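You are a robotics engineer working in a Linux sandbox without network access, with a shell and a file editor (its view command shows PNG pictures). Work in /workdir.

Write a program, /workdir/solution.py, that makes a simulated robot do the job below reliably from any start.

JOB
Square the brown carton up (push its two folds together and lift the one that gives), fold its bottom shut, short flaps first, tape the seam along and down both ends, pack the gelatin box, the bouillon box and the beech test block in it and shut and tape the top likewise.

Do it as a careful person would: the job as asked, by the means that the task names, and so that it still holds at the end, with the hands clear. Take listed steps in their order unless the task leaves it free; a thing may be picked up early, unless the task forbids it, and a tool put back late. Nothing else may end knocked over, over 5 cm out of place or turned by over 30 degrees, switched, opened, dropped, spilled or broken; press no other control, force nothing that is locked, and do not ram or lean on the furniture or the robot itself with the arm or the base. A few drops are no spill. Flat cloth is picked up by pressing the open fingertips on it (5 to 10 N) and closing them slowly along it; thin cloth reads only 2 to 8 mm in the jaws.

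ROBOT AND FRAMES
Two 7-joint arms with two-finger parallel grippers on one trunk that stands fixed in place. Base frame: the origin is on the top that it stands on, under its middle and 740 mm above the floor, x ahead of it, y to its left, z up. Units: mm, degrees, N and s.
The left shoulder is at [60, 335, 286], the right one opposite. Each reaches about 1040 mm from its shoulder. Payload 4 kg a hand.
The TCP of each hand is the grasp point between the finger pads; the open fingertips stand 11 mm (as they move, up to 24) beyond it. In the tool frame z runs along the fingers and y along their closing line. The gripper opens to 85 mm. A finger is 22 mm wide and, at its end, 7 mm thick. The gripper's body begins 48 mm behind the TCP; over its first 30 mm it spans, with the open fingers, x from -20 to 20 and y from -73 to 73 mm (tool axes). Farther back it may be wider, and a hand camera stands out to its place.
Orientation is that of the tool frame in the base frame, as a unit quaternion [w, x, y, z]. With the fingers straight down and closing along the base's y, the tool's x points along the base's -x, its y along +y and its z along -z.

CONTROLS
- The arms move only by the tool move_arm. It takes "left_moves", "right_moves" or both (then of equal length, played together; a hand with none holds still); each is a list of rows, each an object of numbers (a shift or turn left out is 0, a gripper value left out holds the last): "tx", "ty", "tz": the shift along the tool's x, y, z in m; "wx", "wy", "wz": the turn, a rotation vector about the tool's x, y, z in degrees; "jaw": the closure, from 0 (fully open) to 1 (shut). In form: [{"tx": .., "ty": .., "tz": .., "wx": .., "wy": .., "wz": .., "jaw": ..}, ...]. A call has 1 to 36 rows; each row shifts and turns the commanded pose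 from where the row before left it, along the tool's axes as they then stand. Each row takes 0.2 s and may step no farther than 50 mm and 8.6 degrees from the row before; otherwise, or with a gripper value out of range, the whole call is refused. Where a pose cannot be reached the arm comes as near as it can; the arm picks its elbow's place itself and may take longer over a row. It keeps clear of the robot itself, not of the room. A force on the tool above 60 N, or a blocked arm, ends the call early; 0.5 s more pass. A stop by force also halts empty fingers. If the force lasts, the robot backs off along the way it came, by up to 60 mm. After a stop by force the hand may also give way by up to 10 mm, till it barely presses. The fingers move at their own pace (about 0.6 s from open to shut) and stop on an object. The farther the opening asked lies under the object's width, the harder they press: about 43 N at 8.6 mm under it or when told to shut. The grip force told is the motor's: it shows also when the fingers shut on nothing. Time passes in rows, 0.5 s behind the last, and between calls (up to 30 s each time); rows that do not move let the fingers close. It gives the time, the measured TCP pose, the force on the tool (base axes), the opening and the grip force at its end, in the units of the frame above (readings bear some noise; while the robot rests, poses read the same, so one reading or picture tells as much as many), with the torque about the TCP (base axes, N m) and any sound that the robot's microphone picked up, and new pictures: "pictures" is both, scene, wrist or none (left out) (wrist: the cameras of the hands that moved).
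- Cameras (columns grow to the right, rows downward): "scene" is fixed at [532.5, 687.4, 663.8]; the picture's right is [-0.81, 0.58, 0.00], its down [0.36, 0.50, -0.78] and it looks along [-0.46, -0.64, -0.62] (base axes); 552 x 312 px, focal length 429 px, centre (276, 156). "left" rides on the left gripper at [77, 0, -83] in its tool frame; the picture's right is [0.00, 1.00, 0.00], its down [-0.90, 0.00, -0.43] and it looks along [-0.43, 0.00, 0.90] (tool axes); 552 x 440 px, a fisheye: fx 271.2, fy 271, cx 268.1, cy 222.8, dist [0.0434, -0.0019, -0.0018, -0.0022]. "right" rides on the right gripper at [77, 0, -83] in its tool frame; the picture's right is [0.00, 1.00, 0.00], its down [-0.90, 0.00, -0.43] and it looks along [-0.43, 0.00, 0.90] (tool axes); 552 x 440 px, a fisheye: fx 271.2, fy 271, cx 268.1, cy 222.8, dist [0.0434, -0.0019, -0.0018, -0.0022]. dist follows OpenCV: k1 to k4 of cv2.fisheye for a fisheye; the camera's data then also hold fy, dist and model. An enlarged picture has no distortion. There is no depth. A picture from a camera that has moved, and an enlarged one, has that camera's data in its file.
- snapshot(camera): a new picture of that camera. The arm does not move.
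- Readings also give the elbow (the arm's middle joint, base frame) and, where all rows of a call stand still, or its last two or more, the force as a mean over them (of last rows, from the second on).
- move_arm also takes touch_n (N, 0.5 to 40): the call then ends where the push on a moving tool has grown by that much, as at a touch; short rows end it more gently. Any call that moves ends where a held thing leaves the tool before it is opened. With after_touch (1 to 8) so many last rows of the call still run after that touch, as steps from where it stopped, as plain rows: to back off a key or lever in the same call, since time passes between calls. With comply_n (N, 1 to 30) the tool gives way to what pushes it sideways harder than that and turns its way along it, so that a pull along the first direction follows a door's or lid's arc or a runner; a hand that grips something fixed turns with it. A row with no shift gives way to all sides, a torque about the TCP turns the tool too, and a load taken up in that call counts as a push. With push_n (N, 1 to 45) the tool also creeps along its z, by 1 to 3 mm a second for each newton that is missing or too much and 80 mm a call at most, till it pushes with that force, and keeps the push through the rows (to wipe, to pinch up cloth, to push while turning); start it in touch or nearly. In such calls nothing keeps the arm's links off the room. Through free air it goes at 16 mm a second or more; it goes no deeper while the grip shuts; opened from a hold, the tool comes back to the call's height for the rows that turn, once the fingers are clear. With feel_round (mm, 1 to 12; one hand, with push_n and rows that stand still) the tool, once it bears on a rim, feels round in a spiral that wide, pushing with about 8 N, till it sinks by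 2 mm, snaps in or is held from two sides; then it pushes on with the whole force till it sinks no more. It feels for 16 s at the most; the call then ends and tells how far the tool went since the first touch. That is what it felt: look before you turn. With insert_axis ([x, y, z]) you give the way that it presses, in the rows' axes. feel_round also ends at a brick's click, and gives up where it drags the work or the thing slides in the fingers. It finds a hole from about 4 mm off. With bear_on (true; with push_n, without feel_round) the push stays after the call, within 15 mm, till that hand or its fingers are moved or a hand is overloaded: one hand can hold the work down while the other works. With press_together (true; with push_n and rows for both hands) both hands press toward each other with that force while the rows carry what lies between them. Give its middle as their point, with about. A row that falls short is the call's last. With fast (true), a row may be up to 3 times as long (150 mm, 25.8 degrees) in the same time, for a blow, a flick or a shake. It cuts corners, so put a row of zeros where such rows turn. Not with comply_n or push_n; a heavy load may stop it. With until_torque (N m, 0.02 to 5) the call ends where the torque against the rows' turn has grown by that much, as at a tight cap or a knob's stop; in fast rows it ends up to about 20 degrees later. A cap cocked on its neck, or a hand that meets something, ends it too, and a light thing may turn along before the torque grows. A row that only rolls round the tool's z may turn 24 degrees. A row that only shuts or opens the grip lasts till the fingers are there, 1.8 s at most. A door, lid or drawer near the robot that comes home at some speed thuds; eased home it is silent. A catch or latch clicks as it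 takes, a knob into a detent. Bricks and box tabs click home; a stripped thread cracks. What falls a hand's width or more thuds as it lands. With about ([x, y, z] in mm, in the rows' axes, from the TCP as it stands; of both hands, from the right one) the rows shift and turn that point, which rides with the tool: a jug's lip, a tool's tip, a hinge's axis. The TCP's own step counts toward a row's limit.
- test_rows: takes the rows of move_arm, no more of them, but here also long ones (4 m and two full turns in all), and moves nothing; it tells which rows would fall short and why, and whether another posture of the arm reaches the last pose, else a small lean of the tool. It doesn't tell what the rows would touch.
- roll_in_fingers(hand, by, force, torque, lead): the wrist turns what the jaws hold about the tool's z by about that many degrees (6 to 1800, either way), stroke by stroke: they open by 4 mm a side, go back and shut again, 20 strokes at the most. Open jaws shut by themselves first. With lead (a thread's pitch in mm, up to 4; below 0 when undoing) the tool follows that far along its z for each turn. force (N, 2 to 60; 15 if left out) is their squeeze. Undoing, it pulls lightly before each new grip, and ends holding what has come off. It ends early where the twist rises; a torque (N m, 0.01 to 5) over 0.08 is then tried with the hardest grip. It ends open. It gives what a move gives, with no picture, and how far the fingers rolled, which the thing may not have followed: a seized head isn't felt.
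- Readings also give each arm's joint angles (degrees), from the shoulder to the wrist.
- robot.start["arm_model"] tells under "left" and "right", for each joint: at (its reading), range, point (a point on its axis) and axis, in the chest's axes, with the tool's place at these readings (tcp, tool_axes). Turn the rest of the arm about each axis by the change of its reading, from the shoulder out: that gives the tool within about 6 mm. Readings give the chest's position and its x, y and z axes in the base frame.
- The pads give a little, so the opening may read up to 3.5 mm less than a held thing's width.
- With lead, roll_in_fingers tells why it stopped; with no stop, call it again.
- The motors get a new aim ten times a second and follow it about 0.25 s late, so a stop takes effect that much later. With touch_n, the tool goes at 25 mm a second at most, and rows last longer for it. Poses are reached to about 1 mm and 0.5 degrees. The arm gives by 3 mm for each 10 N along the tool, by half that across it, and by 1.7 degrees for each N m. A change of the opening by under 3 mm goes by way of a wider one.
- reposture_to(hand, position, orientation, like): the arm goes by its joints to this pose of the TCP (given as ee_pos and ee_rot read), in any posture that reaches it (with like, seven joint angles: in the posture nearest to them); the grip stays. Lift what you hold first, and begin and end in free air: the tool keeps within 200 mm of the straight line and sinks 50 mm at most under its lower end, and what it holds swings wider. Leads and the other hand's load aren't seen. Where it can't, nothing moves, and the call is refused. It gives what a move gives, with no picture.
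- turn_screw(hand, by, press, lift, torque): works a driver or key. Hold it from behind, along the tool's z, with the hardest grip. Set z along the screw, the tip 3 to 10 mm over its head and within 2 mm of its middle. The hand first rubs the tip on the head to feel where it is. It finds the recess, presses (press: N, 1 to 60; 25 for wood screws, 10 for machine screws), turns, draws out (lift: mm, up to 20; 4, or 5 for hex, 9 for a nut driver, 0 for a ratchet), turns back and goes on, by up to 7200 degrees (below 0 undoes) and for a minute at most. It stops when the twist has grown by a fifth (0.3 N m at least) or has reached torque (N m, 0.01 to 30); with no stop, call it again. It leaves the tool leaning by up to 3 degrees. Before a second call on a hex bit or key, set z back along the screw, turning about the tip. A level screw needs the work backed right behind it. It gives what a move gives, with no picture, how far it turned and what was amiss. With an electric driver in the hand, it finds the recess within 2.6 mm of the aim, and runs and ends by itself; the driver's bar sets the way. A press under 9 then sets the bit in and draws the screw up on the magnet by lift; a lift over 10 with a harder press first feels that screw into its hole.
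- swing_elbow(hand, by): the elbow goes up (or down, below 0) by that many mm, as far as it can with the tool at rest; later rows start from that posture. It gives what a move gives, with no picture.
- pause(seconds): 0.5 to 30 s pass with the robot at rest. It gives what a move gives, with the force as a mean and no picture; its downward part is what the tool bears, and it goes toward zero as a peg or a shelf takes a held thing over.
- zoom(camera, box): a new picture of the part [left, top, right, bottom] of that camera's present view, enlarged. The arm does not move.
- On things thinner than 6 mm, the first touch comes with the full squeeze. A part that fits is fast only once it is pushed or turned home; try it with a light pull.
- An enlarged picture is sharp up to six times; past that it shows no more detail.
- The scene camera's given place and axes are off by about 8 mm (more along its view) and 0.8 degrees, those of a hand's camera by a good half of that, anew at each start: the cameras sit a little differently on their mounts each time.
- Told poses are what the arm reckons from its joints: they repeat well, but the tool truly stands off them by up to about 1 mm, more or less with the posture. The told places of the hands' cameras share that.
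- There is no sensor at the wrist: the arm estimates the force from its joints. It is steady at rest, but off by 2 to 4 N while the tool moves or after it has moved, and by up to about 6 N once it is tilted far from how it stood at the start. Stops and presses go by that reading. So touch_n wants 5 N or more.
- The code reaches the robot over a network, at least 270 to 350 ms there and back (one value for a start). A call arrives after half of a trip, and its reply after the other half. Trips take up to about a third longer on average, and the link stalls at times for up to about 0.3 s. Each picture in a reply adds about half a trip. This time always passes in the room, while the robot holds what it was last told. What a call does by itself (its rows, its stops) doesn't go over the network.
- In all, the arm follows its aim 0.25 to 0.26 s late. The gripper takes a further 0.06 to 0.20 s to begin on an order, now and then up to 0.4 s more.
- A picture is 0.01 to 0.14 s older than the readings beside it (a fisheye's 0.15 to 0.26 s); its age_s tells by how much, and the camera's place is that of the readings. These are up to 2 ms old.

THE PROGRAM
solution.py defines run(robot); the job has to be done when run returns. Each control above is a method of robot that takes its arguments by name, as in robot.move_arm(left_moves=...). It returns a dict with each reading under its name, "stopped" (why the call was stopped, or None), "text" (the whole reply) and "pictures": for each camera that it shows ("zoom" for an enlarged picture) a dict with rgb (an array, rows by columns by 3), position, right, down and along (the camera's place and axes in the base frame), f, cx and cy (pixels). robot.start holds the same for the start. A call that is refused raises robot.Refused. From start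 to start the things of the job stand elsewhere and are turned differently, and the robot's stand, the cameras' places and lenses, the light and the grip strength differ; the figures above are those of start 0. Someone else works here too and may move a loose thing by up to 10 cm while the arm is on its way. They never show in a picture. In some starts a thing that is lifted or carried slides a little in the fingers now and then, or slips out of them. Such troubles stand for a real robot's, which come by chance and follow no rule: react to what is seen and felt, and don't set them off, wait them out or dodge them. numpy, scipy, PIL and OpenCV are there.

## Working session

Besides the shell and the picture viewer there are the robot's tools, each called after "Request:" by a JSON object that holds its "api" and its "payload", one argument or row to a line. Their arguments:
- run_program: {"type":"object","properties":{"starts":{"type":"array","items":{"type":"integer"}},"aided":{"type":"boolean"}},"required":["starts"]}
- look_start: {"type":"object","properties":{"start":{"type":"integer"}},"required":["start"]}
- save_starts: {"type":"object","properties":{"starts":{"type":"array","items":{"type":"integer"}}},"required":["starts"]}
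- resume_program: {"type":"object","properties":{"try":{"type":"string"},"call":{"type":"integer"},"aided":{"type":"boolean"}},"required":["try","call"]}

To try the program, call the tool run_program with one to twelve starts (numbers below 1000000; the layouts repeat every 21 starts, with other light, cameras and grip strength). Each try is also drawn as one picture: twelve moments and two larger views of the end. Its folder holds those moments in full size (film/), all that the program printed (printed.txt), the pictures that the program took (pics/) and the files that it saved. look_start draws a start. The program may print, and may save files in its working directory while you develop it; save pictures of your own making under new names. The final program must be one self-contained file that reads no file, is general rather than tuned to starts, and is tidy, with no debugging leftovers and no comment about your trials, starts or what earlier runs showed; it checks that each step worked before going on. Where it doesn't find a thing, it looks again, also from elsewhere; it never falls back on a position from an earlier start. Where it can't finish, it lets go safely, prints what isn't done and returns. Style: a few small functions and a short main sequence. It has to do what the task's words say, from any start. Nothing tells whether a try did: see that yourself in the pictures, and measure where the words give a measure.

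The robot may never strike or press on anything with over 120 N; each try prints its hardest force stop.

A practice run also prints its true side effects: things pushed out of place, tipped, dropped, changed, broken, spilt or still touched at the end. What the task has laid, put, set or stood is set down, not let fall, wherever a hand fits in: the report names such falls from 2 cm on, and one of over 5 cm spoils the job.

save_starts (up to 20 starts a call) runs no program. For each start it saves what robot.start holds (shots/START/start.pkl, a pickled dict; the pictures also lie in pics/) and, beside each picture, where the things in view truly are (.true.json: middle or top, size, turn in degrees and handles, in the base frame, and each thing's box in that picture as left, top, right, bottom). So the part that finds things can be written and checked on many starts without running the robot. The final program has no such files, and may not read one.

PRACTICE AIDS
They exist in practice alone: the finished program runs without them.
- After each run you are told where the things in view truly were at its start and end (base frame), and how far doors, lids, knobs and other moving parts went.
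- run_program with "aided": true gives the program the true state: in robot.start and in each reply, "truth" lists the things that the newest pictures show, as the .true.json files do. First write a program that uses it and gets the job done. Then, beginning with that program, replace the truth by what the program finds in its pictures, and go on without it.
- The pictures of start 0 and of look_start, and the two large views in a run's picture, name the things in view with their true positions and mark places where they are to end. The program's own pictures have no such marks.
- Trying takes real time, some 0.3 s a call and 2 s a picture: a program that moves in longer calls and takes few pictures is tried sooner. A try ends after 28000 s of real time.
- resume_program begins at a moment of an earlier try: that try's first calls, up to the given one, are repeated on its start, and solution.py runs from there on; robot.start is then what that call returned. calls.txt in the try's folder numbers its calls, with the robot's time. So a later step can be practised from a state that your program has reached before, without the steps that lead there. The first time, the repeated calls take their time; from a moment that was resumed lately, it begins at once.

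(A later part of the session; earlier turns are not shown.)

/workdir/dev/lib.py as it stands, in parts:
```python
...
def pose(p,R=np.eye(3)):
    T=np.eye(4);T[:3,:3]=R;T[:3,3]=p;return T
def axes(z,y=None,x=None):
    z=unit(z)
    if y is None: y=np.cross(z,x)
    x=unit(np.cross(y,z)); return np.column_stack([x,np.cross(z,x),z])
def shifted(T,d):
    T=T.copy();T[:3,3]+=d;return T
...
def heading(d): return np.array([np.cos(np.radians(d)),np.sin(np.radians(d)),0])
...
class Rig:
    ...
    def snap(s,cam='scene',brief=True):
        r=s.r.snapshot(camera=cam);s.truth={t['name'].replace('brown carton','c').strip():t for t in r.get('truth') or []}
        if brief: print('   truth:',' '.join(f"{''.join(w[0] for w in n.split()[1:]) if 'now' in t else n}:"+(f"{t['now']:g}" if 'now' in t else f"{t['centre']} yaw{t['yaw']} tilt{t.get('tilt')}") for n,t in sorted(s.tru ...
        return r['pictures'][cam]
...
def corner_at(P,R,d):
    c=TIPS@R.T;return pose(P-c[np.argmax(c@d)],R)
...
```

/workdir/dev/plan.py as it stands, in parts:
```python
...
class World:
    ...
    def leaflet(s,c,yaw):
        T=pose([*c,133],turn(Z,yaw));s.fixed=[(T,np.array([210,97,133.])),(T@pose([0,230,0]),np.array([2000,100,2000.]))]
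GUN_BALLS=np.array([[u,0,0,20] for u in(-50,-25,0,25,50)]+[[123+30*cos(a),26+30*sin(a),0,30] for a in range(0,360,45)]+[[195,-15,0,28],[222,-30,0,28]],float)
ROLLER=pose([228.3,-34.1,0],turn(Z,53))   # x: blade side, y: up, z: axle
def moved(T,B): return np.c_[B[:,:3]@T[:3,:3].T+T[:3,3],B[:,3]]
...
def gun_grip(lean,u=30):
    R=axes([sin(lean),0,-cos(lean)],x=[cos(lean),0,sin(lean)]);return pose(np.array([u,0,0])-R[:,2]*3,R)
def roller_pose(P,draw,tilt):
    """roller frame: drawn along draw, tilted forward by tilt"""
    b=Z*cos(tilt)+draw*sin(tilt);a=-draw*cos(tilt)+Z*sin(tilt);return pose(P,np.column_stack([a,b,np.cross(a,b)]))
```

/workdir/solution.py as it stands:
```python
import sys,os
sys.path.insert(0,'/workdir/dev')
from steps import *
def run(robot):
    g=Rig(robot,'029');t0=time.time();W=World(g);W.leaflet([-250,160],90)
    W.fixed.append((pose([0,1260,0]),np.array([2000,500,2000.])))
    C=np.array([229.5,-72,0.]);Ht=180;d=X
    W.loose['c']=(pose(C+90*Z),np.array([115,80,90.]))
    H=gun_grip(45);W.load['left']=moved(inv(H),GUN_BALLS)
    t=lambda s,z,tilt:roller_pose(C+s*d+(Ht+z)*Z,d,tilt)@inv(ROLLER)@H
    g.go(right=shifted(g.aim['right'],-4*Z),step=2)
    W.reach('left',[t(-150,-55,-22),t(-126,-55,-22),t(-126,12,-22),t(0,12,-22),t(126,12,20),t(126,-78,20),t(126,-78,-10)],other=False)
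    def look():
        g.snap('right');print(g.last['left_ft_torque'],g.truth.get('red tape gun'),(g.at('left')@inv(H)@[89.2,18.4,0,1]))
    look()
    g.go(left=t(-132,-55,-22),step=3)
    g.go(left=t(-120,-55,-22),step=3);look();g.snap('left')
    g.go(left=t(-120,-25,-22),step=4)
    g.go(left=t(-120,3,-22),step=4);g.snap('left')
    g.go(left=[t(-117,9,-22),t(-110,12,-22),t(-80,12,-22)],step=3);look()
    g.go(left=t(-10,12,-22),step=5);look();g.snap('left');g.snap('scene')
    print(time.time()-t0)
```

```bash
cd /workdir && cat dev/plan.py dev/steps.py dev/dry.py dev/sheet.py
```

```text
from lib import *
HANDS=('left','right')
OTHER={'left':'right','right':'left'}
def hand_balls(w):
    y=w/2+6;s=w/85
    return np.array([[0,y,12-13*s,11],[0,-y,12-13*s,11],[0,y+8,-18-13*s,17],[0,-y-8,-18-13*s,17],[0,42+12*s,-62-5*s,20],[0,-42-12*s,-62-5*s,20],[0,0,-72,25],
      [0,0,-120,42],[-40,0,-100,22],[80,0,-100,20],[57,26,-152,24],[57,-26,-152,24],[0,0,-170,40],[0,0,-215,40],[0,0,-260,48]],float)
def balls(kin,q,extra):
    T,P,A=kin.fk(q)
    u=np.linspace(0,1,7)[:,None];v=np.linspace(0,1,6)[1:,None]
    arm=np.c_[np.vstack([P[1]+(P[3]-P[1])*u,P[3]+(P[5]-P[3])*v]),[62,55,50,48,48,55,62,55,45,42,42,52]]
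    return np.vstack([arm,np.c_[extra[:,:3]@T[:3,:3].T+T[:3,3],extra[:,3]]])
POLE=np.array([[0,0,15,55],[40,0,72,34],[0,0,72,34],[-50,0,72,38]]+[[-0.125*(z-80),0,z,24] for z in range(110,1100,40)],float)
BASES=np.array([[60,s*330,z,50] for s in(1,-1) for z in(25,75,125,175,225)],float)
def box_gap(B,T,half):
    d=np.abs((B[:,:3]-T[:3,3])@T[:3,:3])-half
    return np.linalg.norm(np.maximum(d,0),axis=1)+np.minimum(d.max(1),0)-B[:,3]
def ball_gap(A,B):
    return (np.linalg.norm(A[:,None,:3]-B[None,:,:3],axis=2)-A[:,None,3]-B[None,:,3]).min()
class World:
    def __init__(s,g):
        s.g=g;s.fixed=[];s.loose={};s.load={h:np.zeros((0,4)) for h in HANDS}
    def checker(s,h,loose=True,other=True,w=None):
        g=s.g;o=OTHER[h];ex=np.vstack([hand_balls(g.last[h+'_grip_width'] if w is None else w),s.load[h]])
        obst=[POLE,BASES]
        if other is not False: obst.append(balls(g.kin[o],g.q(o) if other is True else other,np.vstack([hand_balls(g.last[o+'_grip_width']),s.load[o]])))
        obst=np.vstack(obst);boxes=s.fixed+(list(s.loose.values()) if loose else [])
        def room(q):
            B=balls(g.kin[h],q,ex)
            lo=(B[:,2]-B[:,3]);lo=lo.min() if loose else lo[:12].min()
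            return min(lo,ball_gap(B[3:],obst),ball_gap(B[11:],B[:4]),ball_gap(B[12:24],B[4:9]),*[box_gap(B[1:],*b).min() for b in boxes])
        return room
    def posture(s,h,path,n=40,seed=0,other=True,w=None):
        g=s.g;kin=g.kin[h];rs=np.random.RandomState(seed);best=None;q0=g.q(h);room=s.checker(h,False,other,w)
        for i in range(n):
            q=q0 if i==0 else rs.uniform(kin.rng[:,0],kin.rng[:,1])*0.8
            qs=follow(kin,q,path)
            if qs is None: continue
            m=np.minimum(qs-kin.rng[:,0],kin.rng[:,1]-qs).min(0);c=min(room(a) for a in qs)
            sc=np.sqrt(np.minimum(m,30)).sum()*8+np.sqrt(np.clip(c,0,80))*10+min(c,0)*10-np.abs(qs[0]-q0).max()*0.08+min(np.abs(qs[:,[1,5]]).min(),20)
            if best is None or sc>best[0]: best=(sc,qs[0],m.min(),c)
        print('posture',h,best and (best[1],round(best[2]),round(best[3])))
        return best[1]
    def route(s,h,goal,margin=25):
        g=s.g;kin=g.kin[h];q0=np.clip(g.q(h),*kin.rng.T);room=s.checker(h);rs=np.random.RandomState(0)
        r0,r1=room(q0),room(goal)
        def ok(q): return room(q)>min(margin,r0-2+0.7*np.abs(q-q0).max(),r1-2+0.7*np.abs(q-goal).max())
        def free(a,b):
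            n=int(np.abs(a-b).max()/3)+2
            return all(ok(a+(b-a)*u) for u in rs.permutation(np.linspace(0,1,n)[1:]))
        if free(q0,goal): return [q0,goal]
        trees=[[(q0,None)],[(goal,None)]];path=None
        def grow(t,q):
            i=int(np.argmin([np.linalg.norm(a-q) for a,_ in t]))
            while True:
                a=t[i][0];d=np.abs(q-a).max();b=q if d<20 else a+(q-a)*20/d
                if not free(a,b): return i,False
                t.append((b,i));i=len(t)-1
                if d<20: return i,True
        def chain(t,i): return [] if i is None else chain(t,t[i][1])+[t[i][0]]
        for k in range(1500):
            u=rs.rand();q=np.clip(q0+(goal-q0)*u+rs.randn(7)*(25+k/5),*kin.rng.T)
            i,_=grow(trees[k%2],q);j,done=grow(trees[1-k%2],trees[k%2][i][0])
            if done:
                if k%2: i,j=j,i
                path=chain(trees[0],i)+chain(trees[1],j)[::-1][1:];break
        if path is None: raise RuntimeError(f'no route {r0} {r1}')
        out=[path[0]];i=0
        while i<len(path)-1:
            i=next(j for j in range(len(path)-1,i,-1) if j==i+1 or free(path[i],path[j]));out.append(path[i])
        return out
    def travel(s,h,goal,T=None):
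        g=s.g;kin=g.kin[h];path=s.route(h,goal);n=0;t0=g.last['clock']
        def hops(a,b):
            p=np.array([kin.fk(a+(b-a)*u)[0][:3,3] for u in np.linspace(0,1,9)])
            if p[:,2].min()>min(p[0,2],p[-1,2])-30 and np.linalg.norm(p-np.linspace(p[0],p[-1],9),axis=1).max()<130: return [b]
            return hops(a,(a+b)/2)+hops((a+b)/2,b)
        qs=[q for a,b in zip(path,path[1:]) for q in hops(a,b)]
        for q in qs:
            g.jump(h,T if (q is qs[-1] and T is not None) else kin.fk(q)[0],q,tag=None)
            if np.abs(g.q(h)-q).max()>3: print('hop off',q,g.q(h))
        g.show(f'travel {len(qs)} hops {g.last["clock"]-t0:.0f}s',[h])
    def reach(s,h,path,**kw):
        path=[path] if isinstance(path,np.ndarray) else path
        s.travel(h,s.posture(h,path,**kw),path[0])
    def leaflet(s,c,yaw):
        T=pose([*c,133],turn(Z,yaw));s.fixed=[(T,np.array([210,97,133.])),(T@pose([0,230,0]),np.array([2000,100,2000.]))]
GUN_BALLS=np.array([[u,0,0,20] for u in(-50,-25,0,25,50)]+[[123+30*cos(a),26+30*sin(a),0,30] for a in range(0,360,45)]+[[195,-15,0,28],[222,-30,0,28]],float)
ROLLER=pose([228.3,-34.1,0],turn(Z,53))   # x: blade side, y: up, z: axle
def moved(T,B): return np.c_[B[:,:3]@T[:3,:3].T+T[:3,3],B[:,3]]
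def gun_frame(t):
    R=turn(Z,t['yaw']);return pose(np.array(t['centre'])-R@[89.2,18.4,0],R)
def gun_grip(lean,u=30):
    R=axes([sin(lean),0,-cos(lean)],x=[cos(lean),0,sin(lean)]);return pose(np.array([u,0,0])-R[:,2]*3,R)
def roller_pose(P,draw,tilt):
    """roller frame: drawn along draw, tilted forward by tilt"""
    b=Z*cos(tilt)+draw*sin(tilt);a=-draw*cos(tilt)+Z*sin(tilt);return pose(P,np.column_stack([a,b,np.cross(a,b)]))
from plan import *
def side(P,out,f,lean,depth,fw):
    z=-Z*cos(lean)-out*sin(lean);R=axes(z,x=out)
    R=axes(z*cos(fw)-f*sin(fw),x=R[:,0])
    return pose(P-R@[-11,0,22-depth],R)
def on_flap(hinge,inward,a,r,R,thick=4):
    n=-inward*cos(a)+Z*sin(a)
    return corner_at(hinge+r*(Z*cos(a)+inward*sin(a))+thick*n,R,-n)
"""Kinematic stand-in for the robot: python3 dev/dry.py START|state.pkl [file]"""
import sys,runpy,copy
sys.path.insert(0,'/workdir/dev')
from plan import *
def state(src):
    if ':' not in src: return pickle.load(open(f'/workdir/shots/{src}/start.pkl','rb'))
    import glob
    run,call=src.split(':');run=glob.glob(f'/workdir/runs/{run}*')[0]
    t=float(open(run+'/calls.txt').read().split('\n')[int(call)-1].split()[1])
    return [a for a in pickle.load(open(run+'/aims.pkl','rb')) if a[0]['clock']<=t+0.06][-1][0]
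class Dry:
    class Refused(Exception): pass
    def __init__(s,src):
        s.start=state(src);s.s=dict(s.start);s.s['text']='';s.s['stopped']=None
        d=pickle.load(open('/workdir/shots/0/start.pkl','rb'));s.pics=d['pictures']
        s.kin={h:Kin(d['arm_model'][h],np.array(d['chest position'])) for h in HANDS};s.dry=True
    def set(s,h,q,T):
        s.s[h+'_joint angles']=list(q);s.s[h+'_ee_pos']=list(T[:3,3]);s.s[h+'_ee_rot']=quat(T[:3,:3])
    def move_arm(s,**kw):
        s.s['text']=''
        for h in HANDS:
            rows=kw.get(h+'_moves')
            if not rows: continue
            T=pose(s.s[h+'_ee_pos'],unquat(s.s[h+'_ee_rot']));q=s.s[h+'_joint angles']
            for r in rows:
                T=T@pose([1000*r.get(k,0) for k in('tx','ty','tz')],Rot.from_rotvec(np.radians([r.get(k,0) for k in('wx','wy','wz')])).as_matrix())
                q,e=s.kin[h].ik(T,q)
                if e>2: s.s['text']=f'!!!! {h} SHORT {e:.0f}'
                if 'jaw' in r: s.s[h+'_grip_width']=round(85*(1-r['jaw']),1)
            s.set(h,q,T);n=len(rows)
        s.s['clock']+=0.2*n+0.8
        return dict(s.s)
    def reposture_to(s,hand,position,orientation,like=None):
        T=pose(position,unquat(orientation));q,e=s.kin[hand].ik(T,like or s.s[hand+'_joint angles']);s.set(hand,q,T);s.s['clock']+=4;return dict(s.s)
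    def pause(s,seconds): s.s['clock']+=seconds;return dict(s.s)
    def test_rows(s,**kw): return {'text':'dry'}
    def snapshot(s,camera): return {'pictures':s.pics,'truth':[]}
    def zoom(s,camera,box): return {'pictures':{'zoom':s.pics['scene']},'truth':[]}
if __name__=='__main__':
    runpy.run_path(sys.argv[2] if len(sys.argv)>2 else '/workdir/solution.py')['run'](Dry(sys.argv[1]))
import sys,glob,os
from PIL import Image,ImageDraw
run=sorted(glob.glob('/workdir/runs/'+sys.argv[1]+'*'))[-1]
pat=sys.argv[2] if len(sys.argv)>2 else '*'
cols=int(sys.argv[3]) if len(sys.argv)>3 else 3
sl=eval('slice(%s)'%sys.argv[4]) if len(sys.argv)>4 else slice(None)
sc=float(sys.argv[5]) if len(sys.argv)>5 else 1
fs=[f for f in sorted(glob.glob(run+'/pics/'+pat+'.png')) if not os.path.basename(f).startswith('000')][sl]
ims=[Image.open(f).convert('RGB') for f in fs]
ims=[i.resize((int(i.width*sc),int(i.height*sc)),Image.LANCZOS) for i in ims]
W=max(i.width for i in ims)
rows=[ims[i:i+cols] for i in range(0,len(ims),cols)]
M=Image.new('RGB',(W*min(cols,len(ims)),sum(max(i.height for i in r) for r in rows)));y=0;k=0
for r in rows:
    for j,i in enumerate(r):
        M.paste(i,(j*W,y));ImageDraw.Draw(M).text((j*W+3,y+2),os.path.basename(fs[k])[:-4],fill=(255,255,0));k+=1
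    y+=max(i.height for i in r)
M.save('/tmp/s.png');print(run,len(fs),M.size)
```

```bash
cd /workdir && for r in 024 025 027 029 030; do echo "=== $r"; cat runs/${r}*/solution.py; done
```

```text
=== 024
import sys,os
sys.path.insert(0,'/workdir/dev')
from steps import *
def run(robot):
    g=Rig(robot);t0=time.time();W=World(g);W.leaflet([-250,160],90)
    c0=np.array([142,80,0.]);c=np.array([205,-10,0.]);e=Y;f=X
    g.go(left=g.aim['left'],right=g.aim['right'],jaw={'left':1,'right':0},tag=None)
    D=lambda c,z:pose(c+75*e+z*Z,axes(-Z,x=-e))
    W.reach('right',[D(c0,100),D(c0,20),D(c,20)])
    g.go(right=D(c0,30),tag=None);g.go(right=D(c0,10),step=2,touch_n=6);z=g.aim['right'][2,3]
    g.go(right=D(c0,z-1));g.go(right=D(c,z-1),step=10);g.go(right=D(c,80),tag=None);g.snap('right')
    t=g.truth.get('c')
    if t: c=np.array([*t['centre'][:2],0]);e=heading(t['yaw']);f=heading(t['yaw']-90)
    if np.hypot(c[0]-205,c[1]+10)>20: return
    g.go(right=D(c,100),jaw=1,tag=None)
    L=lambda a,p:side(c-(110+4*sin(a)-p)*e+(5+max(0,a-50)/5)*(Z-e*max(0,-cos(a)/sin(a))),-e,f,max(0,a-50)*0.7,0,32+max(0,a-50)*0.25)
    fold=lambda a:c+110*e+150*(cos(a)*e+sin(a)*Z)+4*Z+4*(sin(a)*e-cos(a)*Z)
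    R=lambda a,p:side(fold(a)-(p-14*max(0,-cos(a)/sin(a)))*e,e,f,min(a/4,10),min(3+a/4,14),32)
    R0=side(c+257*e+8.4*Z,e,f,1,3.6,32)
    W.reach('right',[shifted(L(1,-12),80*Z),L(1,0),L(85,0)],other=False)
    W.reach('left',[shifted(R0,80*Z+15*e),R0,R(45,0),R(90,0),R(130,0)])
    g.go(right=L(1,-12),left=shifted(R0,15*e),step=20,tag=None)
    g.go(right=L(1,12),left=shifted(R0,-12*e),step=3)
    g.go(left=[shifted(R0,22*Z-12*e),shifted(R0,44*Z-17*e)],step=3);g.snap('left')
    g.go(right=L(20,3),left=R(20,3),step=3,tag=None)
    def arc(a0,a1,p0,p1):
        A=list(zip(np.linspace(a0,a1,10),np.linspace(p0,p1,10)))
        g.go(right=[L(*a) for a in A],left=[R(*a) for a in A]);g.snap('left')
    arc(20,55,3,0)
    arc(55,85,0,0)
    g.go(left=[R(a,0) for a in np.linspace(85,22,12)],tag=None);g.snap('left')
    Rp=axes(-Z*cos(55)-f*sin(55),x=Z);pin=corner_at(c-20*e+108*f+4*Z,Rp,-Z)
    g.go(right=[shifted(g.aim['right'],80*Z),shifted(g.aim['right'],80*Z+150*f)],tag=None)
    W.loose['c']=(pose(c+60*e+45*Z),np.array([127,175,45.]))
    W.reach('right',[shifted(pin,60*f+50*Z),pin])
    g.go(right=[shifted(pin,8*Z)],step=15,tag=None);g.go(right=shifted(pin,-7*Z),step=3);g.snap('right')
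    Rr=R(90,0)[:3,:3]
    def R2(a):
        n=sin(a)*e-cos(a)*Z
        return corner_at(c+110*e+132*(cos(a)*e+sin(a)*Z)+4*Z+4*n,Rr,-n)
    g.go(left=[R(a,0) for a in np.linspace(22,88,12)]);g.snap('right')
    a0=95
    for a1 in (120,140,160):
        g.go(left=[R2(a) for a in np.linspace(95,a1,12)]);g.snap('right')
        g.go(left=[R2(a) for a in np.linspace(a1,95,8)]+[R(a,-2) for a in np.linspace(88,35,8)],tag=None);g.snap('right')
        if a1<160: g.go(left=[R(a,0) for a in np.linspace(35,88,8)],tag=None)
    print(time.time()-t0)
=== 025
import sys,os
sys.path.insert(0,'/workdir/dev')
from steps import *
def run(robot):
    g=Rig(robot,'024');t0=time.time();W=World(g);W.leaflet([-250,160],90)
    W.fixed.append((pose([0,1220,0]),np.array([2000,500,2000.])))
    c=np.array([197,-4,0.]);e=heading(92);f=heading(2)
    g.go(right=shifted(g.aim['right'],60*f+50*Z),left=shifted(g.aim['left'],60*f+60*Z),jaw=0.42,tag=None)
    W.loose['c']=(pose(c+12*e+77*Z),np.array([127,125,78.]))
    W.loose['i']=(pose([160,-220,18]),np.array([140,60,18.]))
    P=c-28*f+102*Z
    def hand(s,gap,lean):
        R=axes(-s*e*cos(lean)-f*sin(lean),x=f)
        return pose(P+s*(110+gap)*e-R@[11,0,20.5]+11*f,R)
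    def carry(u):
        Q=np.array([215,-4,98.]);R=turn(Z,-2*u)@turn(e,-90*u)
        return pose(P+(Q-P)*u+(42*Z+60*X)*sin(180*u)**0.5,R)@pose(-P)
    U=[0.01,0.03]+list(np.linspace(0.08,0.92,12))+[0.97,0.99,0.999]
    path={h:[carry(u)@hand(s,-4,12*(1-u)) for u in U] for h,s in(('left',1),('right',-1))}
    W.reach('left',[hand(1,50,12)]+path['left'])
    W.reach('right',[shifted(hand(-1,30,25),30*Z),hand(-1,30,12)]+path['right'])
    g.go(left=hand(1,25,12),right=hand(-1,10,12),tag=None)
    g.go(left=hand(1,-4,12),right=hand(-1,-4,12),step=4);g.snap('left')
    g.go(left=path['left'][:8],right=path['right'][:8]);g.snap('left');g.snap('scene')
    g.go(left=path['left'][8:],right=path['right'][8:]);g.snap('left')
    g.go(left=shifted(g.aim['left'],35*Y),right=shifted(g.aim['right'],-35*Y),step=5);g.snap('left');g.snap('scene')
    print(time.time()-t0)
=== 027
import sys,os
sys.path.insert(0,'/workdir/dev')
from steps import *
def run(robot):
    g=Rig(robot,'025');t0=time.time();W=World(g);W.leaflet([-250,160],90)
    C=np.array([242.5,-4.5,0])
    g.go(left=[shifted(g.aim['left'],30*Y),shifted(g.aim['left'],40*Y+120*X+100*Z)],right=[shifted(g.aim['right'],-30*Y+10*Z),shifted(g.aim['right'],-120*Y+120*X+100*Z)],tag=None)
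    g.go(left=g.aim['left'],right=g.aim['right'],jaw=0.7,tag=None)
    W.loose['c']=(pose(C+126*Z),np.array([80,115,126.]))
    F=lambda s,a:on_flap(C+s*110*Y+173*Z,-s*Y,a,55,axes(-Z*cos(12)-s*Y*sin(12),x=s*Y))
    W.reach('left',[shifted(F(1,0),20*Y),F(1,90),F(1,135)])
    W.reach('right',[shifted(F(-1,0),-20*Y),F(-1,90),F(-1,135)])
    def both(A,**kw): g.go(left=[F(1,a) for a in A],right=[F(-1,a) for a in A],**kw)
    a0=0
    for a1 in (15,45,90,110,130,145):
        both(np.linspace(a0,a1,12),**({'touch_n':14} if a1>90 else {}));g.snap('left');st=g.last['stopped']
        a0=max(0,a1-70)
        both(np.linspace(a1 if not st else 100,a0,8),tag=None);g.snap('left')
        if st: break
    g.snap('scene')
    print(time.time()-t0)
=== 029
import sys,os
sys.path.insert(0,'/workdir/dev')
from steps import *
def run(robot):
    g=Rig(robot,'027');t0=time.time();W=World(g);W.leaflet([-250,160],90)
    W.fixed.append((pose([0,1260,0]),np.array([2000,500,2000.])))
    C0=np.array([243.5,-5,0]);C=np.array([228,-72,0.])
    F=lambda s,a:on_flap(C0+s*110*Y+173*Z,-s*Y,a,55,axes(-Z*cos(12)-s*Y*sin(12),x=s*Y))
    def both(A,**kw): g.go(left=[F(1,a) for a in A],right=[F(-1,a) for a in A],**kw)
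    both(np.linspace(80,140,8),tag=None);both(np.linspace(140,168,8),touch_n=15);g.snap('left')
    both(np.linspace(150,75,8),tag=None);g.snap('left')
    g.go(left=shifted(g.aim['left'],130*Z),right=shifted(g.aim['right'],100*Z),tag=None)
    g.go(left=shifted(g.aim['left'],[80,150,0]),tag=None)
    W.loose['c']=(pose(C0+126*Z),np.array([80,115,126.]))
    T=pose(C0+76.5*heading(2)+240*Z,axes(-Z,x=heading(92)))
    path=[shifted(about(T,C0,Z,-a),(C-C0)*max(0,a-62)/30+min(1,3*sin(a*180/92))*3*Z) for a in np.linspace(0,92,10)]
    W.reach('right',[shifted(T,50*Z)]+path)
    g.go(right=T,tag=None);g.grip('right',1);g.go(right=path,deg=5,tag=None);g.go(right=path[-1],jaw=0.5,tag=None)
    g.go(right=shifted(path[-1],60*Z),tag=None);g.go(left=g.aim['left'],jaw=0.5,tag=None);g.snap('right')
    W.loose['c']=(pose(C+126*Z),np.array([115,80,126.]))
    F=lambda s,a:on_flap(C+s*75*Y+177*Z,-s*Y,a,50,axes(-Z*cos(20)-s*Y*sin(20),x=s*Y),thick=1)
    W.reach('right',[shifted(F(-1,0),-20*Y),F(-1,90)])
    W.reach('left',[shifted(F(1,0),20*Y),F(1,90)])
    def both(A,**kw): g.go(left=[F(1,a) for a in A],right=[F(-1,a) for a in A],**kw)
    for a0,a1 in((0,50),(50,91)):
        both(np.linspace(a0,a1,6),touch_n=15);g.snap('left')
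        if g.last['stopped']: return
    both(np.linspace(91,20,8),tag=None);g.snap('left');g.snap('scene')
    g.go(left=shifted(g.aim['left'],60*Z),right=shifted(g.aim['right'],60*Z),jaw={'left':0.35,'right':0.25},tag=None)
    G=gun_frame({'centre':[98,501,29.],'yaw':-170});H=gun_grip(45);T=G@H
    W.loose['gun']=(G@pose([89,18,0]),np.array([155,63,30.]))
    W.reach('left',[shifted(T,80*Z),T,shifted(T,100*Z+150*X)])
    g.go(left=T,step=15,tag=None);g.grip('left',1)
    g.go(left=[shifted(T,20*Z),shifted(T,100*Z+150*X)],step=15,tag=None)
    hold=lambda z:corner_at(C+70*X+(181+z-4)*Z,axes(-Z*cos(35)-X*sin(35),x=X),-Z)@pose([0,5,0])
    W.reach('right',[hold(70),hold(0)])
    g.go(right=hold(10),step=8);g.snap('right');g.go(right=hold(-5),step=3);g.snap('right');g.snap('scene')
    print(time.time()-t0)
=== 030
import sys,os
sys.path.insert(0,'/workdir/dev')
from steps import *
def run(robot):
    g=Rig(robot,'029');t0=time.time();W=World(g);W.leaflet([-250,160],90)
    W.fixed.append((pose([0,1260,0]),np.array([2000,500,2000.])))
    C=np.array([229.5,-72,0.]);Ht=180;d=X
    W.loose['c']=(pose(C+90*Z),np.array([115,80,90.]))
    H=gun_grip(45);W.load['left']=moved(inv(H),GUN_BALLS)
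    t=lambda s,z,tilt:roller_pose(C+s*d+(Ht+z)*Z,d,tilt)@inv(ROLLER)@H
    g.go(right=shifted(g.aim['right'],-4*Z),step=2)
    W.reach('left',[t(-150,-55,-22),t(-126,-55,-22),t(-126,12,-22),t(0,12,-22),t(126,12,20),t(126,-78,20),t(126,-78,-10)],other=False)
    def look():
        g.snap('right');print(g.last['left_ft_torque'],g.truth.get('red tape gun'),(g.at('left')@inv(H)@[89.2,18.4,0,1]))
    look()
    g.go(left=t(-132,-55,-22),step=3)
    g.go(left=t(-120,-55,-22),step=3);look();g.snap('left')
    g.go(left=t(-120,-25,-22),step=4)
    g.go(left=t(-120,3,-22),step=4);g.snap('left')
    g.go(left=[t(-117,9,-22),t(-110,12,-22),t(-80,12,-22)],step=3);look()
    g.go(left=t(-10,12,-22),step=5);look();g.snap('left');g.snap('scene')
    print(time.time()-t0)
```

```bash
cd /workdir && tail -30 runs/030_start0/calls.txt; cat runs/030_start0/printed.txt; ls runs/030_start0 runs/030_start0/pics runs/030_start0/film
```

```text
132 308.0 s move_arm
133 311.6 s move_arm
134 317.0 s reposture_to
135 322.1 s reposture_to
136 324.1 s reposture_to
137 326.6 s move_arm
138 326.9 s snapshot
139 329.0 s move_arm
140 329.3 s snapshot
141 329.8 s snapshot
142 331.2 s move_arm
143 334.9 s reposture_to
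144 338.0 s reposture_to
145 341.4 s reposture_to
146 343.4 s reposture_to
147 346.1 s reposture_to
148 346.5 s snapshot
149 348.7 s move_arm
150 350.3 s move_arm
151 350.6 s snapshot
152 351.1 s snapshot
153 353.7 s move_arm
154 356.0 s move_arm
155 356.3 s snapshot
156 360.5 s move_arm
157 360.9 s snapshot
158 364.7 s move_arm
159 365.1 s snapshot
160 365.6 s snapshot
161 366.1 s snapshot
go t=331 r p=[302.3 -71.4 198.4] err=[-0.3  0.6  4.7],0.4 F=[ 2.   1.7 12. ] w=65.3 q=[  1  46 -53  90   8  83 -55]
posture left (array([  35.1,   -9. ,  -22.7,  129.4,  -62.5,   40.4, -111.4]), 13, 29)
hop off [  35.     9.4  -18.8  117.6  -82.5   41.8 -130.4] [  31.8    9.7  -22.5  117.7  -82.3   40.9 -130.6]
travel 5 hops 15s t=346 l p=[ 98.2 -70.1 327.4] err=[-0.2 -0.2 -0. ],0.3 F=[ 0.6  0.5 -3. ] w=22.1 q=[  34   -9  -24  129  -63   41 -111]
   truth: c:[227.0, -149.0, 126.0] yaw0.0 tilt90 bbf:90.3 fbf:90.3 lbf:90.4 rbf:90.2 btf:1.3 rtf:-0 bw:92.6 lw:87.4 rw:87.4
[-0.02, 0.06, -0.14] {'name': 'red tape gun', 'centre': [65.0, -73.0, 273.0], 'size': [307.0, 125.0, 58.0], 'yaw': -180.0, 'tilt': 90, 'foot_top_z': [109.0, 438.0], 'handles': [[107.0, -72.0, 359.0]]} [ 64.3 -72.2 273.1   1. ]
go t=349 l p=[116.7 -70.1 327.2] err=[ 0.3 -0.2 -0.2],0.2 F=[-0.8  1.  -3.3] w=22.1 q=[  32   -8  -22  128  -62   42 -109]
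go t=350 l p=[126.1 -69.4 326.7] err=[-2.3  0.5 -0.7],1.2 F=[-4.7  0.2 -2.6] w=22.1 q=[  32   -6  -20  128  -62   44 -107]
   truth: c:[227.0, -149.0, 127.0] yaw0.0 tilt90 bbf:90.3 fbf:90.3 lbf:90.4 rbf:90.2 btf:1.3 rtf:-0 bw:92.6 lw:87.4 rw:87.4
[-0.14, 0.43, -0.12] {'name': 'red tape gun', 'centre': [92.0, -72.0, 273.0], 'size': [307.0, 125.0, 58.0], 'yaw': -180.0, 'tilt': 90, 'foot_top_z': [108.0, 437.0], 'handles': [[135.0, -72.0, 358.0]]} [ 91.4 -71.3 272.9   1. ]
   truth: c:[227.0, -149.0, 127.0] yaw0.0 tilt90 bbf:90.3 fbf:90.3 lbf:90.4 rbf:90.2 btf:1.3 ltf:0 rtf:-0 bw:92.6 lw:87.4 rw:87.4
go t=354 l p=[127.  -69.9 357. ] err=[-1.4 -0.  -0.4],0.8 F=[-3.1 -0.1 -3.8] w=22.1 q=[  31   -9  -20  123  -57   49 -115]
go t=356 l p=[128.3 -69.6 385.1] err=[-0.1  0.3 -0.3],0.3 F=[-0.6  0.2 -3.1] w=22.1 q=[  30  -11  -20  119  -54   53 -120]
   truth: c:[227.0, -149.0, 126.0] yaw0.0 tilt90 bbf:90.3 fbf:90.3 lbf:90.4 rbf:90.2 btf:1.4 ltf:0 rtf:-0 bw:92.6 lw:87.4 rw:87.4
go t=360 l p=[167.9 -69.3 394.6] err=[-0.5  0.6  0.2],0.5 F=[-1.7 -0.9  5.3] w=22.1 q=[  28   -7  -17  115  -52   57 -117] heard: rip
   truth: c:[227.0, -149.0, 126.0] yaw0.0 tilt90 bbf:90.3 fbf:90.3 lbf:90.4 rbf:90.2 btf:1.4 ltf:0 rtf:-0 bw:92.6 lw:87.4 rw:87.4
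[0.22, 0.25, -0.01] {'name': 'red tape gun', 'centre': [135.0, -72.0, 340.0], 'size': [307.0, 125.0, 58.0], 'yaw': -180.0, 'tilt': 90, 'foot_top_z': [176.0, 505.0], 'handles': [[176.0, -72.0, 426.0]]} [133.8 -71.5 340.4   1. ]
go t=365 l p=[238.3 -69.4 394.4] err=[-0.1  0.5 -0. ],0.6 F=[-2.1  0.4  4.5] w=22.1 q=[  24    0  -13  108  -50   61 -112] heard: rip, rip
   truth: c:[227.0, -149.0, 126.0] yaw0.0 tilt90 bbf:90.3 fbf:90.3 lbf:90.4 rbf:90.2 btf:1.4 ltf:0 rtf:-0 bw:92.6 lw:87.4 rw:87.4
[0.04, 0.16, 0.01] {'name': 'red tape gun', 'centre': [205.0, -72.0, 340.0], 'size': [307.0, 125.0, 58.0], 'yaw': -180.0, 'tilt': 90, 'foot_top_z': [176.0, 505.0], 'handles': [[247.0, -72.0, 426.0]]} [204.1 -71.6 340.3   1. ]
   truth: c:[227.0, -149.0, 126.0] yaw0.0 tilt90 bbf:90.3 fbf:90.3 lbf:90.4 rbf:90.2 btf:1.4 rtf:-0 bw:92.6 lw:87.4 rw:87.4
   truth: c:[227.0, -149.0, 126.0] yaw0.0 tilt90 bbf:90.3 fbf:90.3 lbf:90.4 rbf:90.2 btf:1.4 rtf:-0 bw:92.6 lw:87.4 rw:87.4
101.34622478485107
runs/030_start0:
aims.pkl
calls.txt
film
film.png
pics
printed.txt
solution.py

runs/030_start0/film:
00_218s.png
01_230s.png
02_246s.png
03_259s.png
04_274s.png
05_289s.png
06_306s.png
07_324s.png
08_330s.png
09_349s.png
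10_366s.png
11_366s.png

runs/030_start0/pics:
179_scene.json
179_scene.png
186_right.json
186_right.png
190_right.json
190_right.png
191_left.json
191_left.png
194_left.json
194_left.png
196_right.json
196_right.png
198_right.json
198_right.png
199_left.json
199_left.png
200_scene.json
200_scene.png
```

View /workdir/start0/pics/000_scene.png

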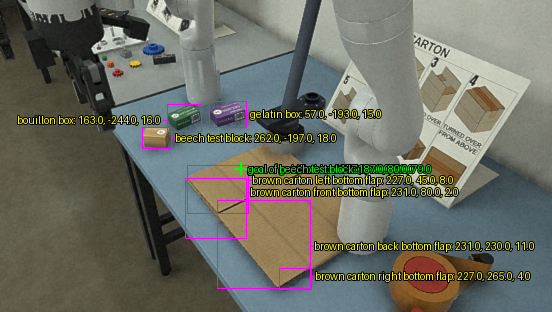

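View /workdir/runs/030_start0/film/11_366s.png

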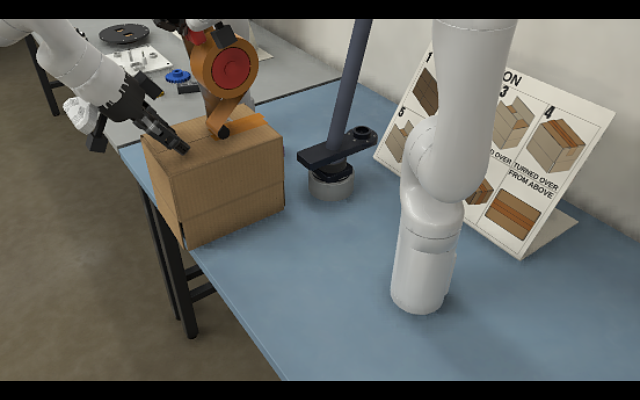

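View /workdir/runs/030_start0/film/10_366s.png

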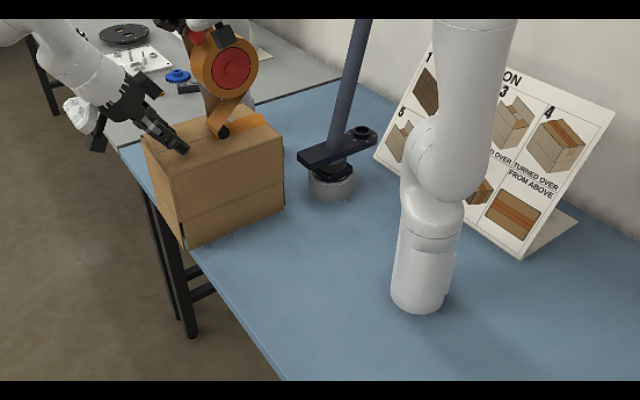

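```bash
cd /workdir && cat > solution.py <<'EOF'
import sys,os
sys.path.insert(0,'/workdir/dev')
from steps import *
def run(robot):
    g=Rig(robot,'030');t0=time.time();W=World(g);W.leaflet([-250,160],90)
    W.fixed.append((pose([0,1260,0]),np.array([2000,500,2000.])))
    C=np.array([229.5,-72,0.]);Ht=180;d=X
    W.loose['c']=(pose(C+90*Z),np.array([115,80,90.]))
    H=gun_grip(45);W.load['left']=moved(inv(H),GUN_BALLS)
    t=lambda s,z,tilt:roller_pose(C+s*d+(Ht+z)*Z,d,tilt)@inv(ROLLER)@H
    def look():
        g.snap('right');print(g.last['left_ft_torque'],(g.truth.get('red tape gun') or {}).get('centre'),(g.at('left')@inv(H)@[89.2,18.4,0,1]))
    g.go(left=t(-120,-55,-22),step=3)
    g.go(left=t(-113,-55,-22),step=3);look()
    g.go(left=t(-113,-45,-22),step=3)
    g.go(left=t(-113,-25,-22),step=4)
    g.go(left=t(-113,-2,-22),step=4);g.snap('left')
    g.go(left=[t(-113,6,-22),t(-110,11,-22),t(-80,11,-22)],step=3);look()
    g.go(left=t(10,11,-22),step=5);look()
    g.go(right=shifted(g.aim['right'],30*Z+10*X),step=3);look()
    hold=lambda z:corner_at(C-55*Y+(177+z)*Z,axes(-Z*cos(45)+Y*sin(45),x=-Y),-Z)@pose([0,5,0])
    g.go(right=[shifted(g.aim['right'],30*Z-60*Y+30*X),shifted(hold(40),-30*Y),hold(12)])
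    g.go(right=hold(-5),step=3);look()
    g.go(left=[t(60,11,0),t(105,11,20)],step=5,deg=3);look()
    g.go(left=[t(110,11,20),t(113,6,20),t(113,-2,20),t(113,-30,20)],step=3);look()
    g.go(left=t(113,-78,20),step=4);look();g.snap('scene')
    for a in(10,0,-10):
        g.go(left=t(113,-78,a),deg=2)
    look();g.snap('scene')
    g.go(left=t(150,-78,-10),step=4,touch_n=15);look();g.snap('scene')
    print(time.time()-t0)
EOF
python3 dev/dry.py 030:149
```

```text
go t=350 l p=[128.7 -70.1 327.2] err=[ 0.3 -0.2 -0.2],0.2 F=[-0.8  1.  -3.3] w=22.1 q=[  32   -6  -21  128  -61   43 -108] 
go t=352 l p=[135.7 -70.1 327.2] err=[ 0.3 -0.2 -0.2],0.2 F=[-0.8  1.  -3.3] w=22.1 q=[  31   -6  -20  127  -61   44 -107] 
   truth: 
[-0.03, -0.17, -0.05] None [102.1 -72.1 272.7   1. ]
go t=353 l p=[135.7 -70.1 337.2] err=[ 0.3 -0.2 -0.2],0.2 F=[-0.8  1.  -3.3] w=22.1 q=[  31   -7  -20  126  -59   45 -110] 
go t=355 l p=[135.7 -70.1 357.2] err=[ 0.2 -0.3 -0.2],0.2 F=[-0.8  1.  -3.3] w=22.1 q=[  30   -8  -20  123  -56   49 -114] 
go t=357 l p=[135.6 -70.2 380.2] err=[ 0.2 -0.3 -0.2],0.2 F=[-0.8  1.  -3.3] w=22.1 q=[  30  -10  -20  119  -54   52 -119] 
   truth: 
go t=361 l p=[168.6 -70.2 393.3] err=[ 0.2 -0.3 -0.2],0.2 F=[-0.8  1.  -3.3] w=22.1 q=[  28   -7  -17  115  -52   56 -117] 
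   truth: 
[-0.03, -0.17, -0.05] None [135.  -72.2 338.7   1. ]
go t=365 l p=[258.6 -70.  393.4] err=[ 0.2 -0.1 -0. ],0.2 F=[-0.8  1.  -3.3] w=22.1 q=[  24    2  -12  106  -50   62 -111] 
   truth: 
[-0.03, -0.17, -0.05] None [225.  -72.  338.9   1. ]
go t=368 r p=[312.3 -71.1 228.2] err=[-0.3  0.9  4.5],0.1 F=[ 2.5  0.7 11.6] w=65.3 q=[  1  44 -54  86   7  88 -55] 
   truth: 
[-0.03, -0.17, -0.05] None [225.  -72.  338.9   1. ]
go t=372 r p=[ 229.3 -135.2  217.9] err=[-0.2  0.7  4.3],0.1 F=[ 2.5  0.7 11.6] w=65.3 q=[-80  20 -87 145 -42  37 -61] !!!! right SHORT 4
go t=374 r p=[ 229.3 -135.2  200.9] err=[-0.2  0.8  4.3],0.1 F=[ 2.5  0.7 11.6] w=65.3 q=[ -69   41  -95  145   -2   23 -108] !!!! right SHORT 11
   truth: 
[-0.03, -0.17, -0.05] None [225.  -72.  338.9   1. ]
go t=386 l p=[484.3 -69.3 329. ] err=[0.3 0.6 0.2],0.2 F=[-0.8  1.  -3.3] w=22.1 q=[  14   53   -7   55  -56  101 -131] 
   truth: 
[-0.03, -0.17, -0.05] None [422.9 -71.5 311.    1. ]
go t=390 l p=[492.3 -69.1 288. ] err=[0.3 0.7 0.3],0.2 F=[-0.8  1.  -3.3] w=22.1 q=[  14   56   -7   55  -55   99 -128] 
   truth: 
[-0.03, -0.17, -0.05] None [430.9 -71.4 270.    1. ]
go t=393 l p=[492.4 -69.  240. ] err=[0.4 0.9 0.3],0.2 F=[-0.8  1.  -3.3] w=22.1 q=[  14   59   -6   58  -54   96 -123] 
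   truth: 
[-0.03, -0.17, -0.05] None [431.  -71.2 222.    1. ]
   truth: 
go t=395 l p=[466.2 -69.1 263.9] err=[0.3 0.7 0.2],0.2 F=[-0.8  1.  -3.3] w=22.1 q=[  15   49   -6   69  -53   88 -115] 
go t=396 l p=[436.2 -69.3 282.8] err=[0.3 0.6 0.2],0.2 F=[-0.8  1.  -3.3] w=22.1 q=[  16   39   -6   80  -52   80 -108] 
go t=398 l p=[403.4 -69.4 296.2] err=[0.3 0.5 0.1],0.2 F=[-0.8  1.  -3.3] w=22.1 q=[  18   30   -6   91  -52   71 -102] 
   truth: 
[-0.03, -0.17, -0.05] None [359.2 -71.5 249.9   1. ]
   truth: 
go t=401 l p=[440.4 -69.3 296.2] err=[0.3 0.6 0.2],0.2 F=[-0.8  1.  -3.3] w=22.1 q=[  17   34   -5   84  -50   74 -103] 
   truth: 
[-0.03, -0.17, -0.05] None [396.2 -71.4 249.9   1. ]
   truth: 
0.12970447540283203
```

```bash
cd /workdir && python3 - <<'EOF'
s=open('solution.py').read()
s=s.replace("""    hold=lambda z:corner_at(C-55*Y+(177+z)*Z,axes(-Z*cos(45)+Y*sin(45),x=-Y),-Z)@pose([0,5,0])
    g.go(right=[shifted(g.aim['right'],30*Z-60*Y+30*X),shifted(hold(40),-30*Y),hold(12)])
    g.go(right=hold(-5),step=3);look()""","""    o=heading(-55)
    hold=lambda z:corner_at(C-55*Y+(180+z)*Z,axes(-Z*cos(45)-o*sin(45),x=o),-Z)@pose([0,5,0])
    g.go(right=[shifted(g.aim['right'],30*Z-60*Y+30*X),shifted(hold(40),30*o),hold(12)],jaw=0.8)
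    g.go(right=hold(-7),step=3);look()""")
open('solution.py','w').write(s)
EOF
python3 dev/dry.py 030:149 | grep ' r p'
```

```text
go t=368 r p=[312.3 -71.1 228.2] err=[-0.3  0.9  4.5],0.1 F=[ 2.5  0.7 11.6] w=65.3 q=[  1  44 -54  86   7  88 -55] 
go t=371 r p=[ 234.5 -133.6  220.9] err=[-0.2  0.8  4.3],0.1 F=[ 2.5  0.7 11.6] w=17.0 q=[-40  26 -56 126 -25  57 -54] 
go t=374 r p=[ 234.5 -133.6  201.9] err=[-0.2  0.8  4.3],0.1 F=[ 2.5  0.7 11.6] w=17.0 q=[-38  29 -54 128 -24  53 -53] 
```

Request:
{"api": "resume_program", "payload": {
  "try": "030_start0",
  "call": 149,
  "aided": true
}}

```text
start 0: the program ran to its end; ended at 407 s after 32 calls; force stops 0; side effects: loan carton front bottom is still touched; loan tape gun is still touched; picture: runs/031_start0/film.png
truly, at the start (base frame, mm): brown carton middle [142.0, 80.0, 2.0], turned 90.0 degrees; gelatin box middle [57.0, -193.0, 15.0], turned -5.0 degrees; brown carton inside top [187.0, 80.0, 79.0], turned 90.0 degrees; bouillon box middle [163.0, -244.0, 16.0], turned 6.0 degrees; beech test block middle [262.0, -197.0, 18.0], turned 138.0 degrees; brown carton front bottom flap middle [231.0, 80.0, 2.0], turned to 0.0 degrees (shut 90.0, open 0.0); brown carton back bottom flap middle [231.0, 230.0, 11.0], turned to 0.0 degrees (shut 90.0, open 0.0); brown carton left bottom flap middle [227.0, 45.0, 8.0], turned to 0.0 degrees (shut 90.0, open 0.0); brown carton right bottom flap middle [227.0, 265.0, 4.0], turned to -0.0 degrees (shut 90.0, open 0.0)
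truly, at the end (base frame, mm): brown carton middle [227.0, -148.0, 126.0], turned 0.0 degrees; gelatin box middle [57.0, -193.0, 15.0], turned -5.0 degrees; brown carton inside top [227.0, -71.0, 171.0], turned 0.0 degrees; bouillon box middle [163.0, -244.0, 16.0], turned 6.0 degrees; beech test block middle [262.0, -197.0, 18.0], turned 138.0 degrees; brown carton front bottom flap middle [227.0, -110.0, 177.0], turned to 90.3 degrees (shut 90.0, open 0.0); red tape gun middle [369.0, -59.0, 289.0], turned 159.0 degrees; brown carton right bottom flap middle [304.0, -69.0, 173.0], turned to 90.2 degrees (shut 90.0, open 0.0); brown carton left bottom flap middle [156.0, -73.0, 173.0], turned to 90.4 degrees (shut 90.0, open 0.0); brown carton back bottom flap middle [233.0, -33.0, 177.0], turned to 90.3 degrees (shut 90.0, open 0.0); brown carton right wall middle [342.0, -70.0, 126.0], turned to 87.4 degrees (shut 90.0, open 0.0); brown carton left wall middle [118.0, -72.0, 126.0], turned to 87.4 degrees (shut 90.0, open 0.0); brown carton back wall middle [233.0, 6.0, 126.0], turned to 92.6 degrees (shut 90.0, open 0.0); brown carton front top flap middle [227.0, -148.0, 38.0], turned to 0.3 degrees (shut 90.0, open 0.0); brown carton right top flap middle [342.0, -70.0, 41.0], turned to -0.0 degrees (shut 90.0, open 0.0); brown carton left top flap middle [118.0, -72.0, 41.0], turned to 0.0 degrees (shut 90.0, open 0.0)
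truly, parts that move: brown carton front bottom flap turns from 90 (shut) to 0 (open) degrees: 0 at the start, 0 to 90.3 on the way, 90.3 at the end; brown carton back bottom flap turns from 90 (shut) to 0 (open) degrees: 0 at the start, 0 to 90.3 on the way, 90.3 at the end; brown carton left bottom flap turns from 90 (shut) to 0 (open) degrees: 0 at the start, 0 to 90.4 on the way, 90.4 at the end; brown carton right bottom flap turns from 90 (shut) to 0 (open) degrees: -0 at the start, -0 to 90.2 on the way, 90.2 at the end; brown carton right wall turns from 90 (shut) to 0 (open) degrees: 87.4 at the start, 87.4 to 87.4 on the way, 87.4 at the end; brown carton back wall turns from 90 (shut) to 0 (open) degrees: 92.6 at the start, 92.6 to 92.6 on the way, 92.6 at the end; brown carton right top flap turns from 90 (shut) to 0 (open) degrees: -0 at the start, -0 to -0 on the way, -0 at the end; brown carton back top flap turns from 90 (shut) to 0 (open) degrees: 1.3 at the start, 1.3 to 1.8 on the way, 1.8 at the end
128 -24  54 -53]
   truth: c:[227.0, -148.0, 126.0] yaw0.0 tilt90 bbf:90.3 fbf:90.3 lbf:90.4 rbf:90.2 ftf:0.5 ltf:0 rtf:-0 bw:92.6 lw:87.4 rw:87.4
[-0.03, -0.19, 0.1] [225.0, -72.0, 341.0] [224.1 -72.  340.5   1. ]
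go t=387 l p=[482.9 -69.4 327.2] err=[-1.1  0.5 -1.6],0.4 F=[-1.6  0.9 -0.1] w=22.1 q=[  13   53   -8   55  -56  101 -131] heard: rip
   truth: c:[227.0, -148.0, 126.0] yaw0.0 tilt90 bbf:90.3 fbf:90.3 lbf:90.4 rbf:90.2 ftf:0.6 ltf:0 rtf:-0 bw:92.6 lw:87.4 rw:87.4
[-0.06, 0.22, 0.05] [422.0, -72.0, 309.0] [421.3 -71.6 309.6   1. ]
go t=392 l p=[489.2 -69.2 295.9] err=[-2.8  0.7  8.1],5.2 F=[ 1.5 -1.2 15.4] w=25.8 q=[  12   58   -8   55  -57  101 -131] heard: rip
   truth: c:[227.0, -148.0, 126.0] yaw0.0 tilt90 bbf:90.3 fbf:90.3 lbf:90.4 rbf:90.2 ftf:0.5 ltf:0 rtf:-0 bw:92.6 lw:87.4 rw:87.4
[-0.62, 2.93, 0.21] [426.0, -72.0, 289.0] [426.4 -72.3 283.5   1. ]
go t=395 l p=[489.2 -69.6 246.2] err=[-2.8  0.3  6.4],5.6 F=[ 0.4 -1.3 13.3] w=36.7 q=[  13   61   -8   56  -56   99 -127]
   truth: c:[227.0, -148.0, 126.0] yaw0.0 tilt90 bbf:90.3 fbf:90.3 lbf:90.4 rbf:90.2 ftf:0.3 ltf:0 rtf:-0 bw:92.6 lw:87.4 rw:87.4
[0.04, 3.03, 0.28] [424.0, -69.0, 256.0] [426.3 -72.5 234.3   1. ]
   truth: c:[227.0, -148.0, 126.0] yaw0.0 tilt90 bbf:90.3 fbf:90.3 lbf:90.4 rbf:90.2 ftf:0.3 ltf:0 rtf:-0 bw:92.6 lw:87.4 rw:87.4
go t=398 l p=[463.6 -69.9 269.5] err=[-2.2 -0.   5.9],4.9 F=[ 1.  -1.6 11.8] w=38.8 q=[  14   51   -7   67  -53   91 -119]
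go t=400 l p=[434.3 -70.5 289. ] err=[-1.6 -0.6  6.4],4.9 F=[ 1.7 -2.4 14.4] w=39.1 q=[  16   41   -7   78  -52   83 -113]
go t=402 l p=[402.4 -70.  303.9] err=[-0.7 -0.1  7.8],4.9 F=[ 2.1 -3.7 17.7] w=40.8 q=[  17   31   -7   88  -51   74 -107] heard: snap
   truth: c:[227.0, -148.0, 126.0] yaw1.0 tilt90 bbf:90.3 fbf:90.3 lbf:90.4 rbf:90.2 ftf:0 ltf:0 rtf:-0 bw:92.6 lw:87.4 rw:87.4
[0.85, 2.75, 0.24] [337.0, -60.0, 290.0] [354.5 -72.2 261.4   1. ]
   truth: c:[227.0, -148.0, 126.0] yaw1.0 tilt90 bbf:90.3 fbf:90.3 lbf:90.4 rbf:90.2 ftf:0 ltf:0 rtf:-0 bw:92.6 lw:87.4 rw:87.4
go t=406 l p=[434.  -70.  300.9] err=[-6.1 -0.1  4.8],5.5 F=[-5.7  0.6 14.9] w=41.1 q=[  17   36   -6   81  -50   78 -109]
   truth: c:[227.0, -148.0, 126.0] yaw1.0 tilt90 bbf:90.3 fbf:90.3 lbf:90.4 rbf:90.2 ftf:0.3 ltf:0 rtf:-0 bw:92.6 lw:87.4 rw:87.4
[0.74, 2.79, 0.43] [369.0, -59.0, 288.0] [385.6 -71.5 259.    1. ]
   truth: c:[227.0, -148.0, 126.0] yaw0.0 tilt90 bbf:90.3 fbf:90.3 lbf:90.4 rbf:90.2 ftf:0.3 ltf:0 rtf:-0 bw:92.6 lw:87.4 rw:87.4
189.896333694458
```

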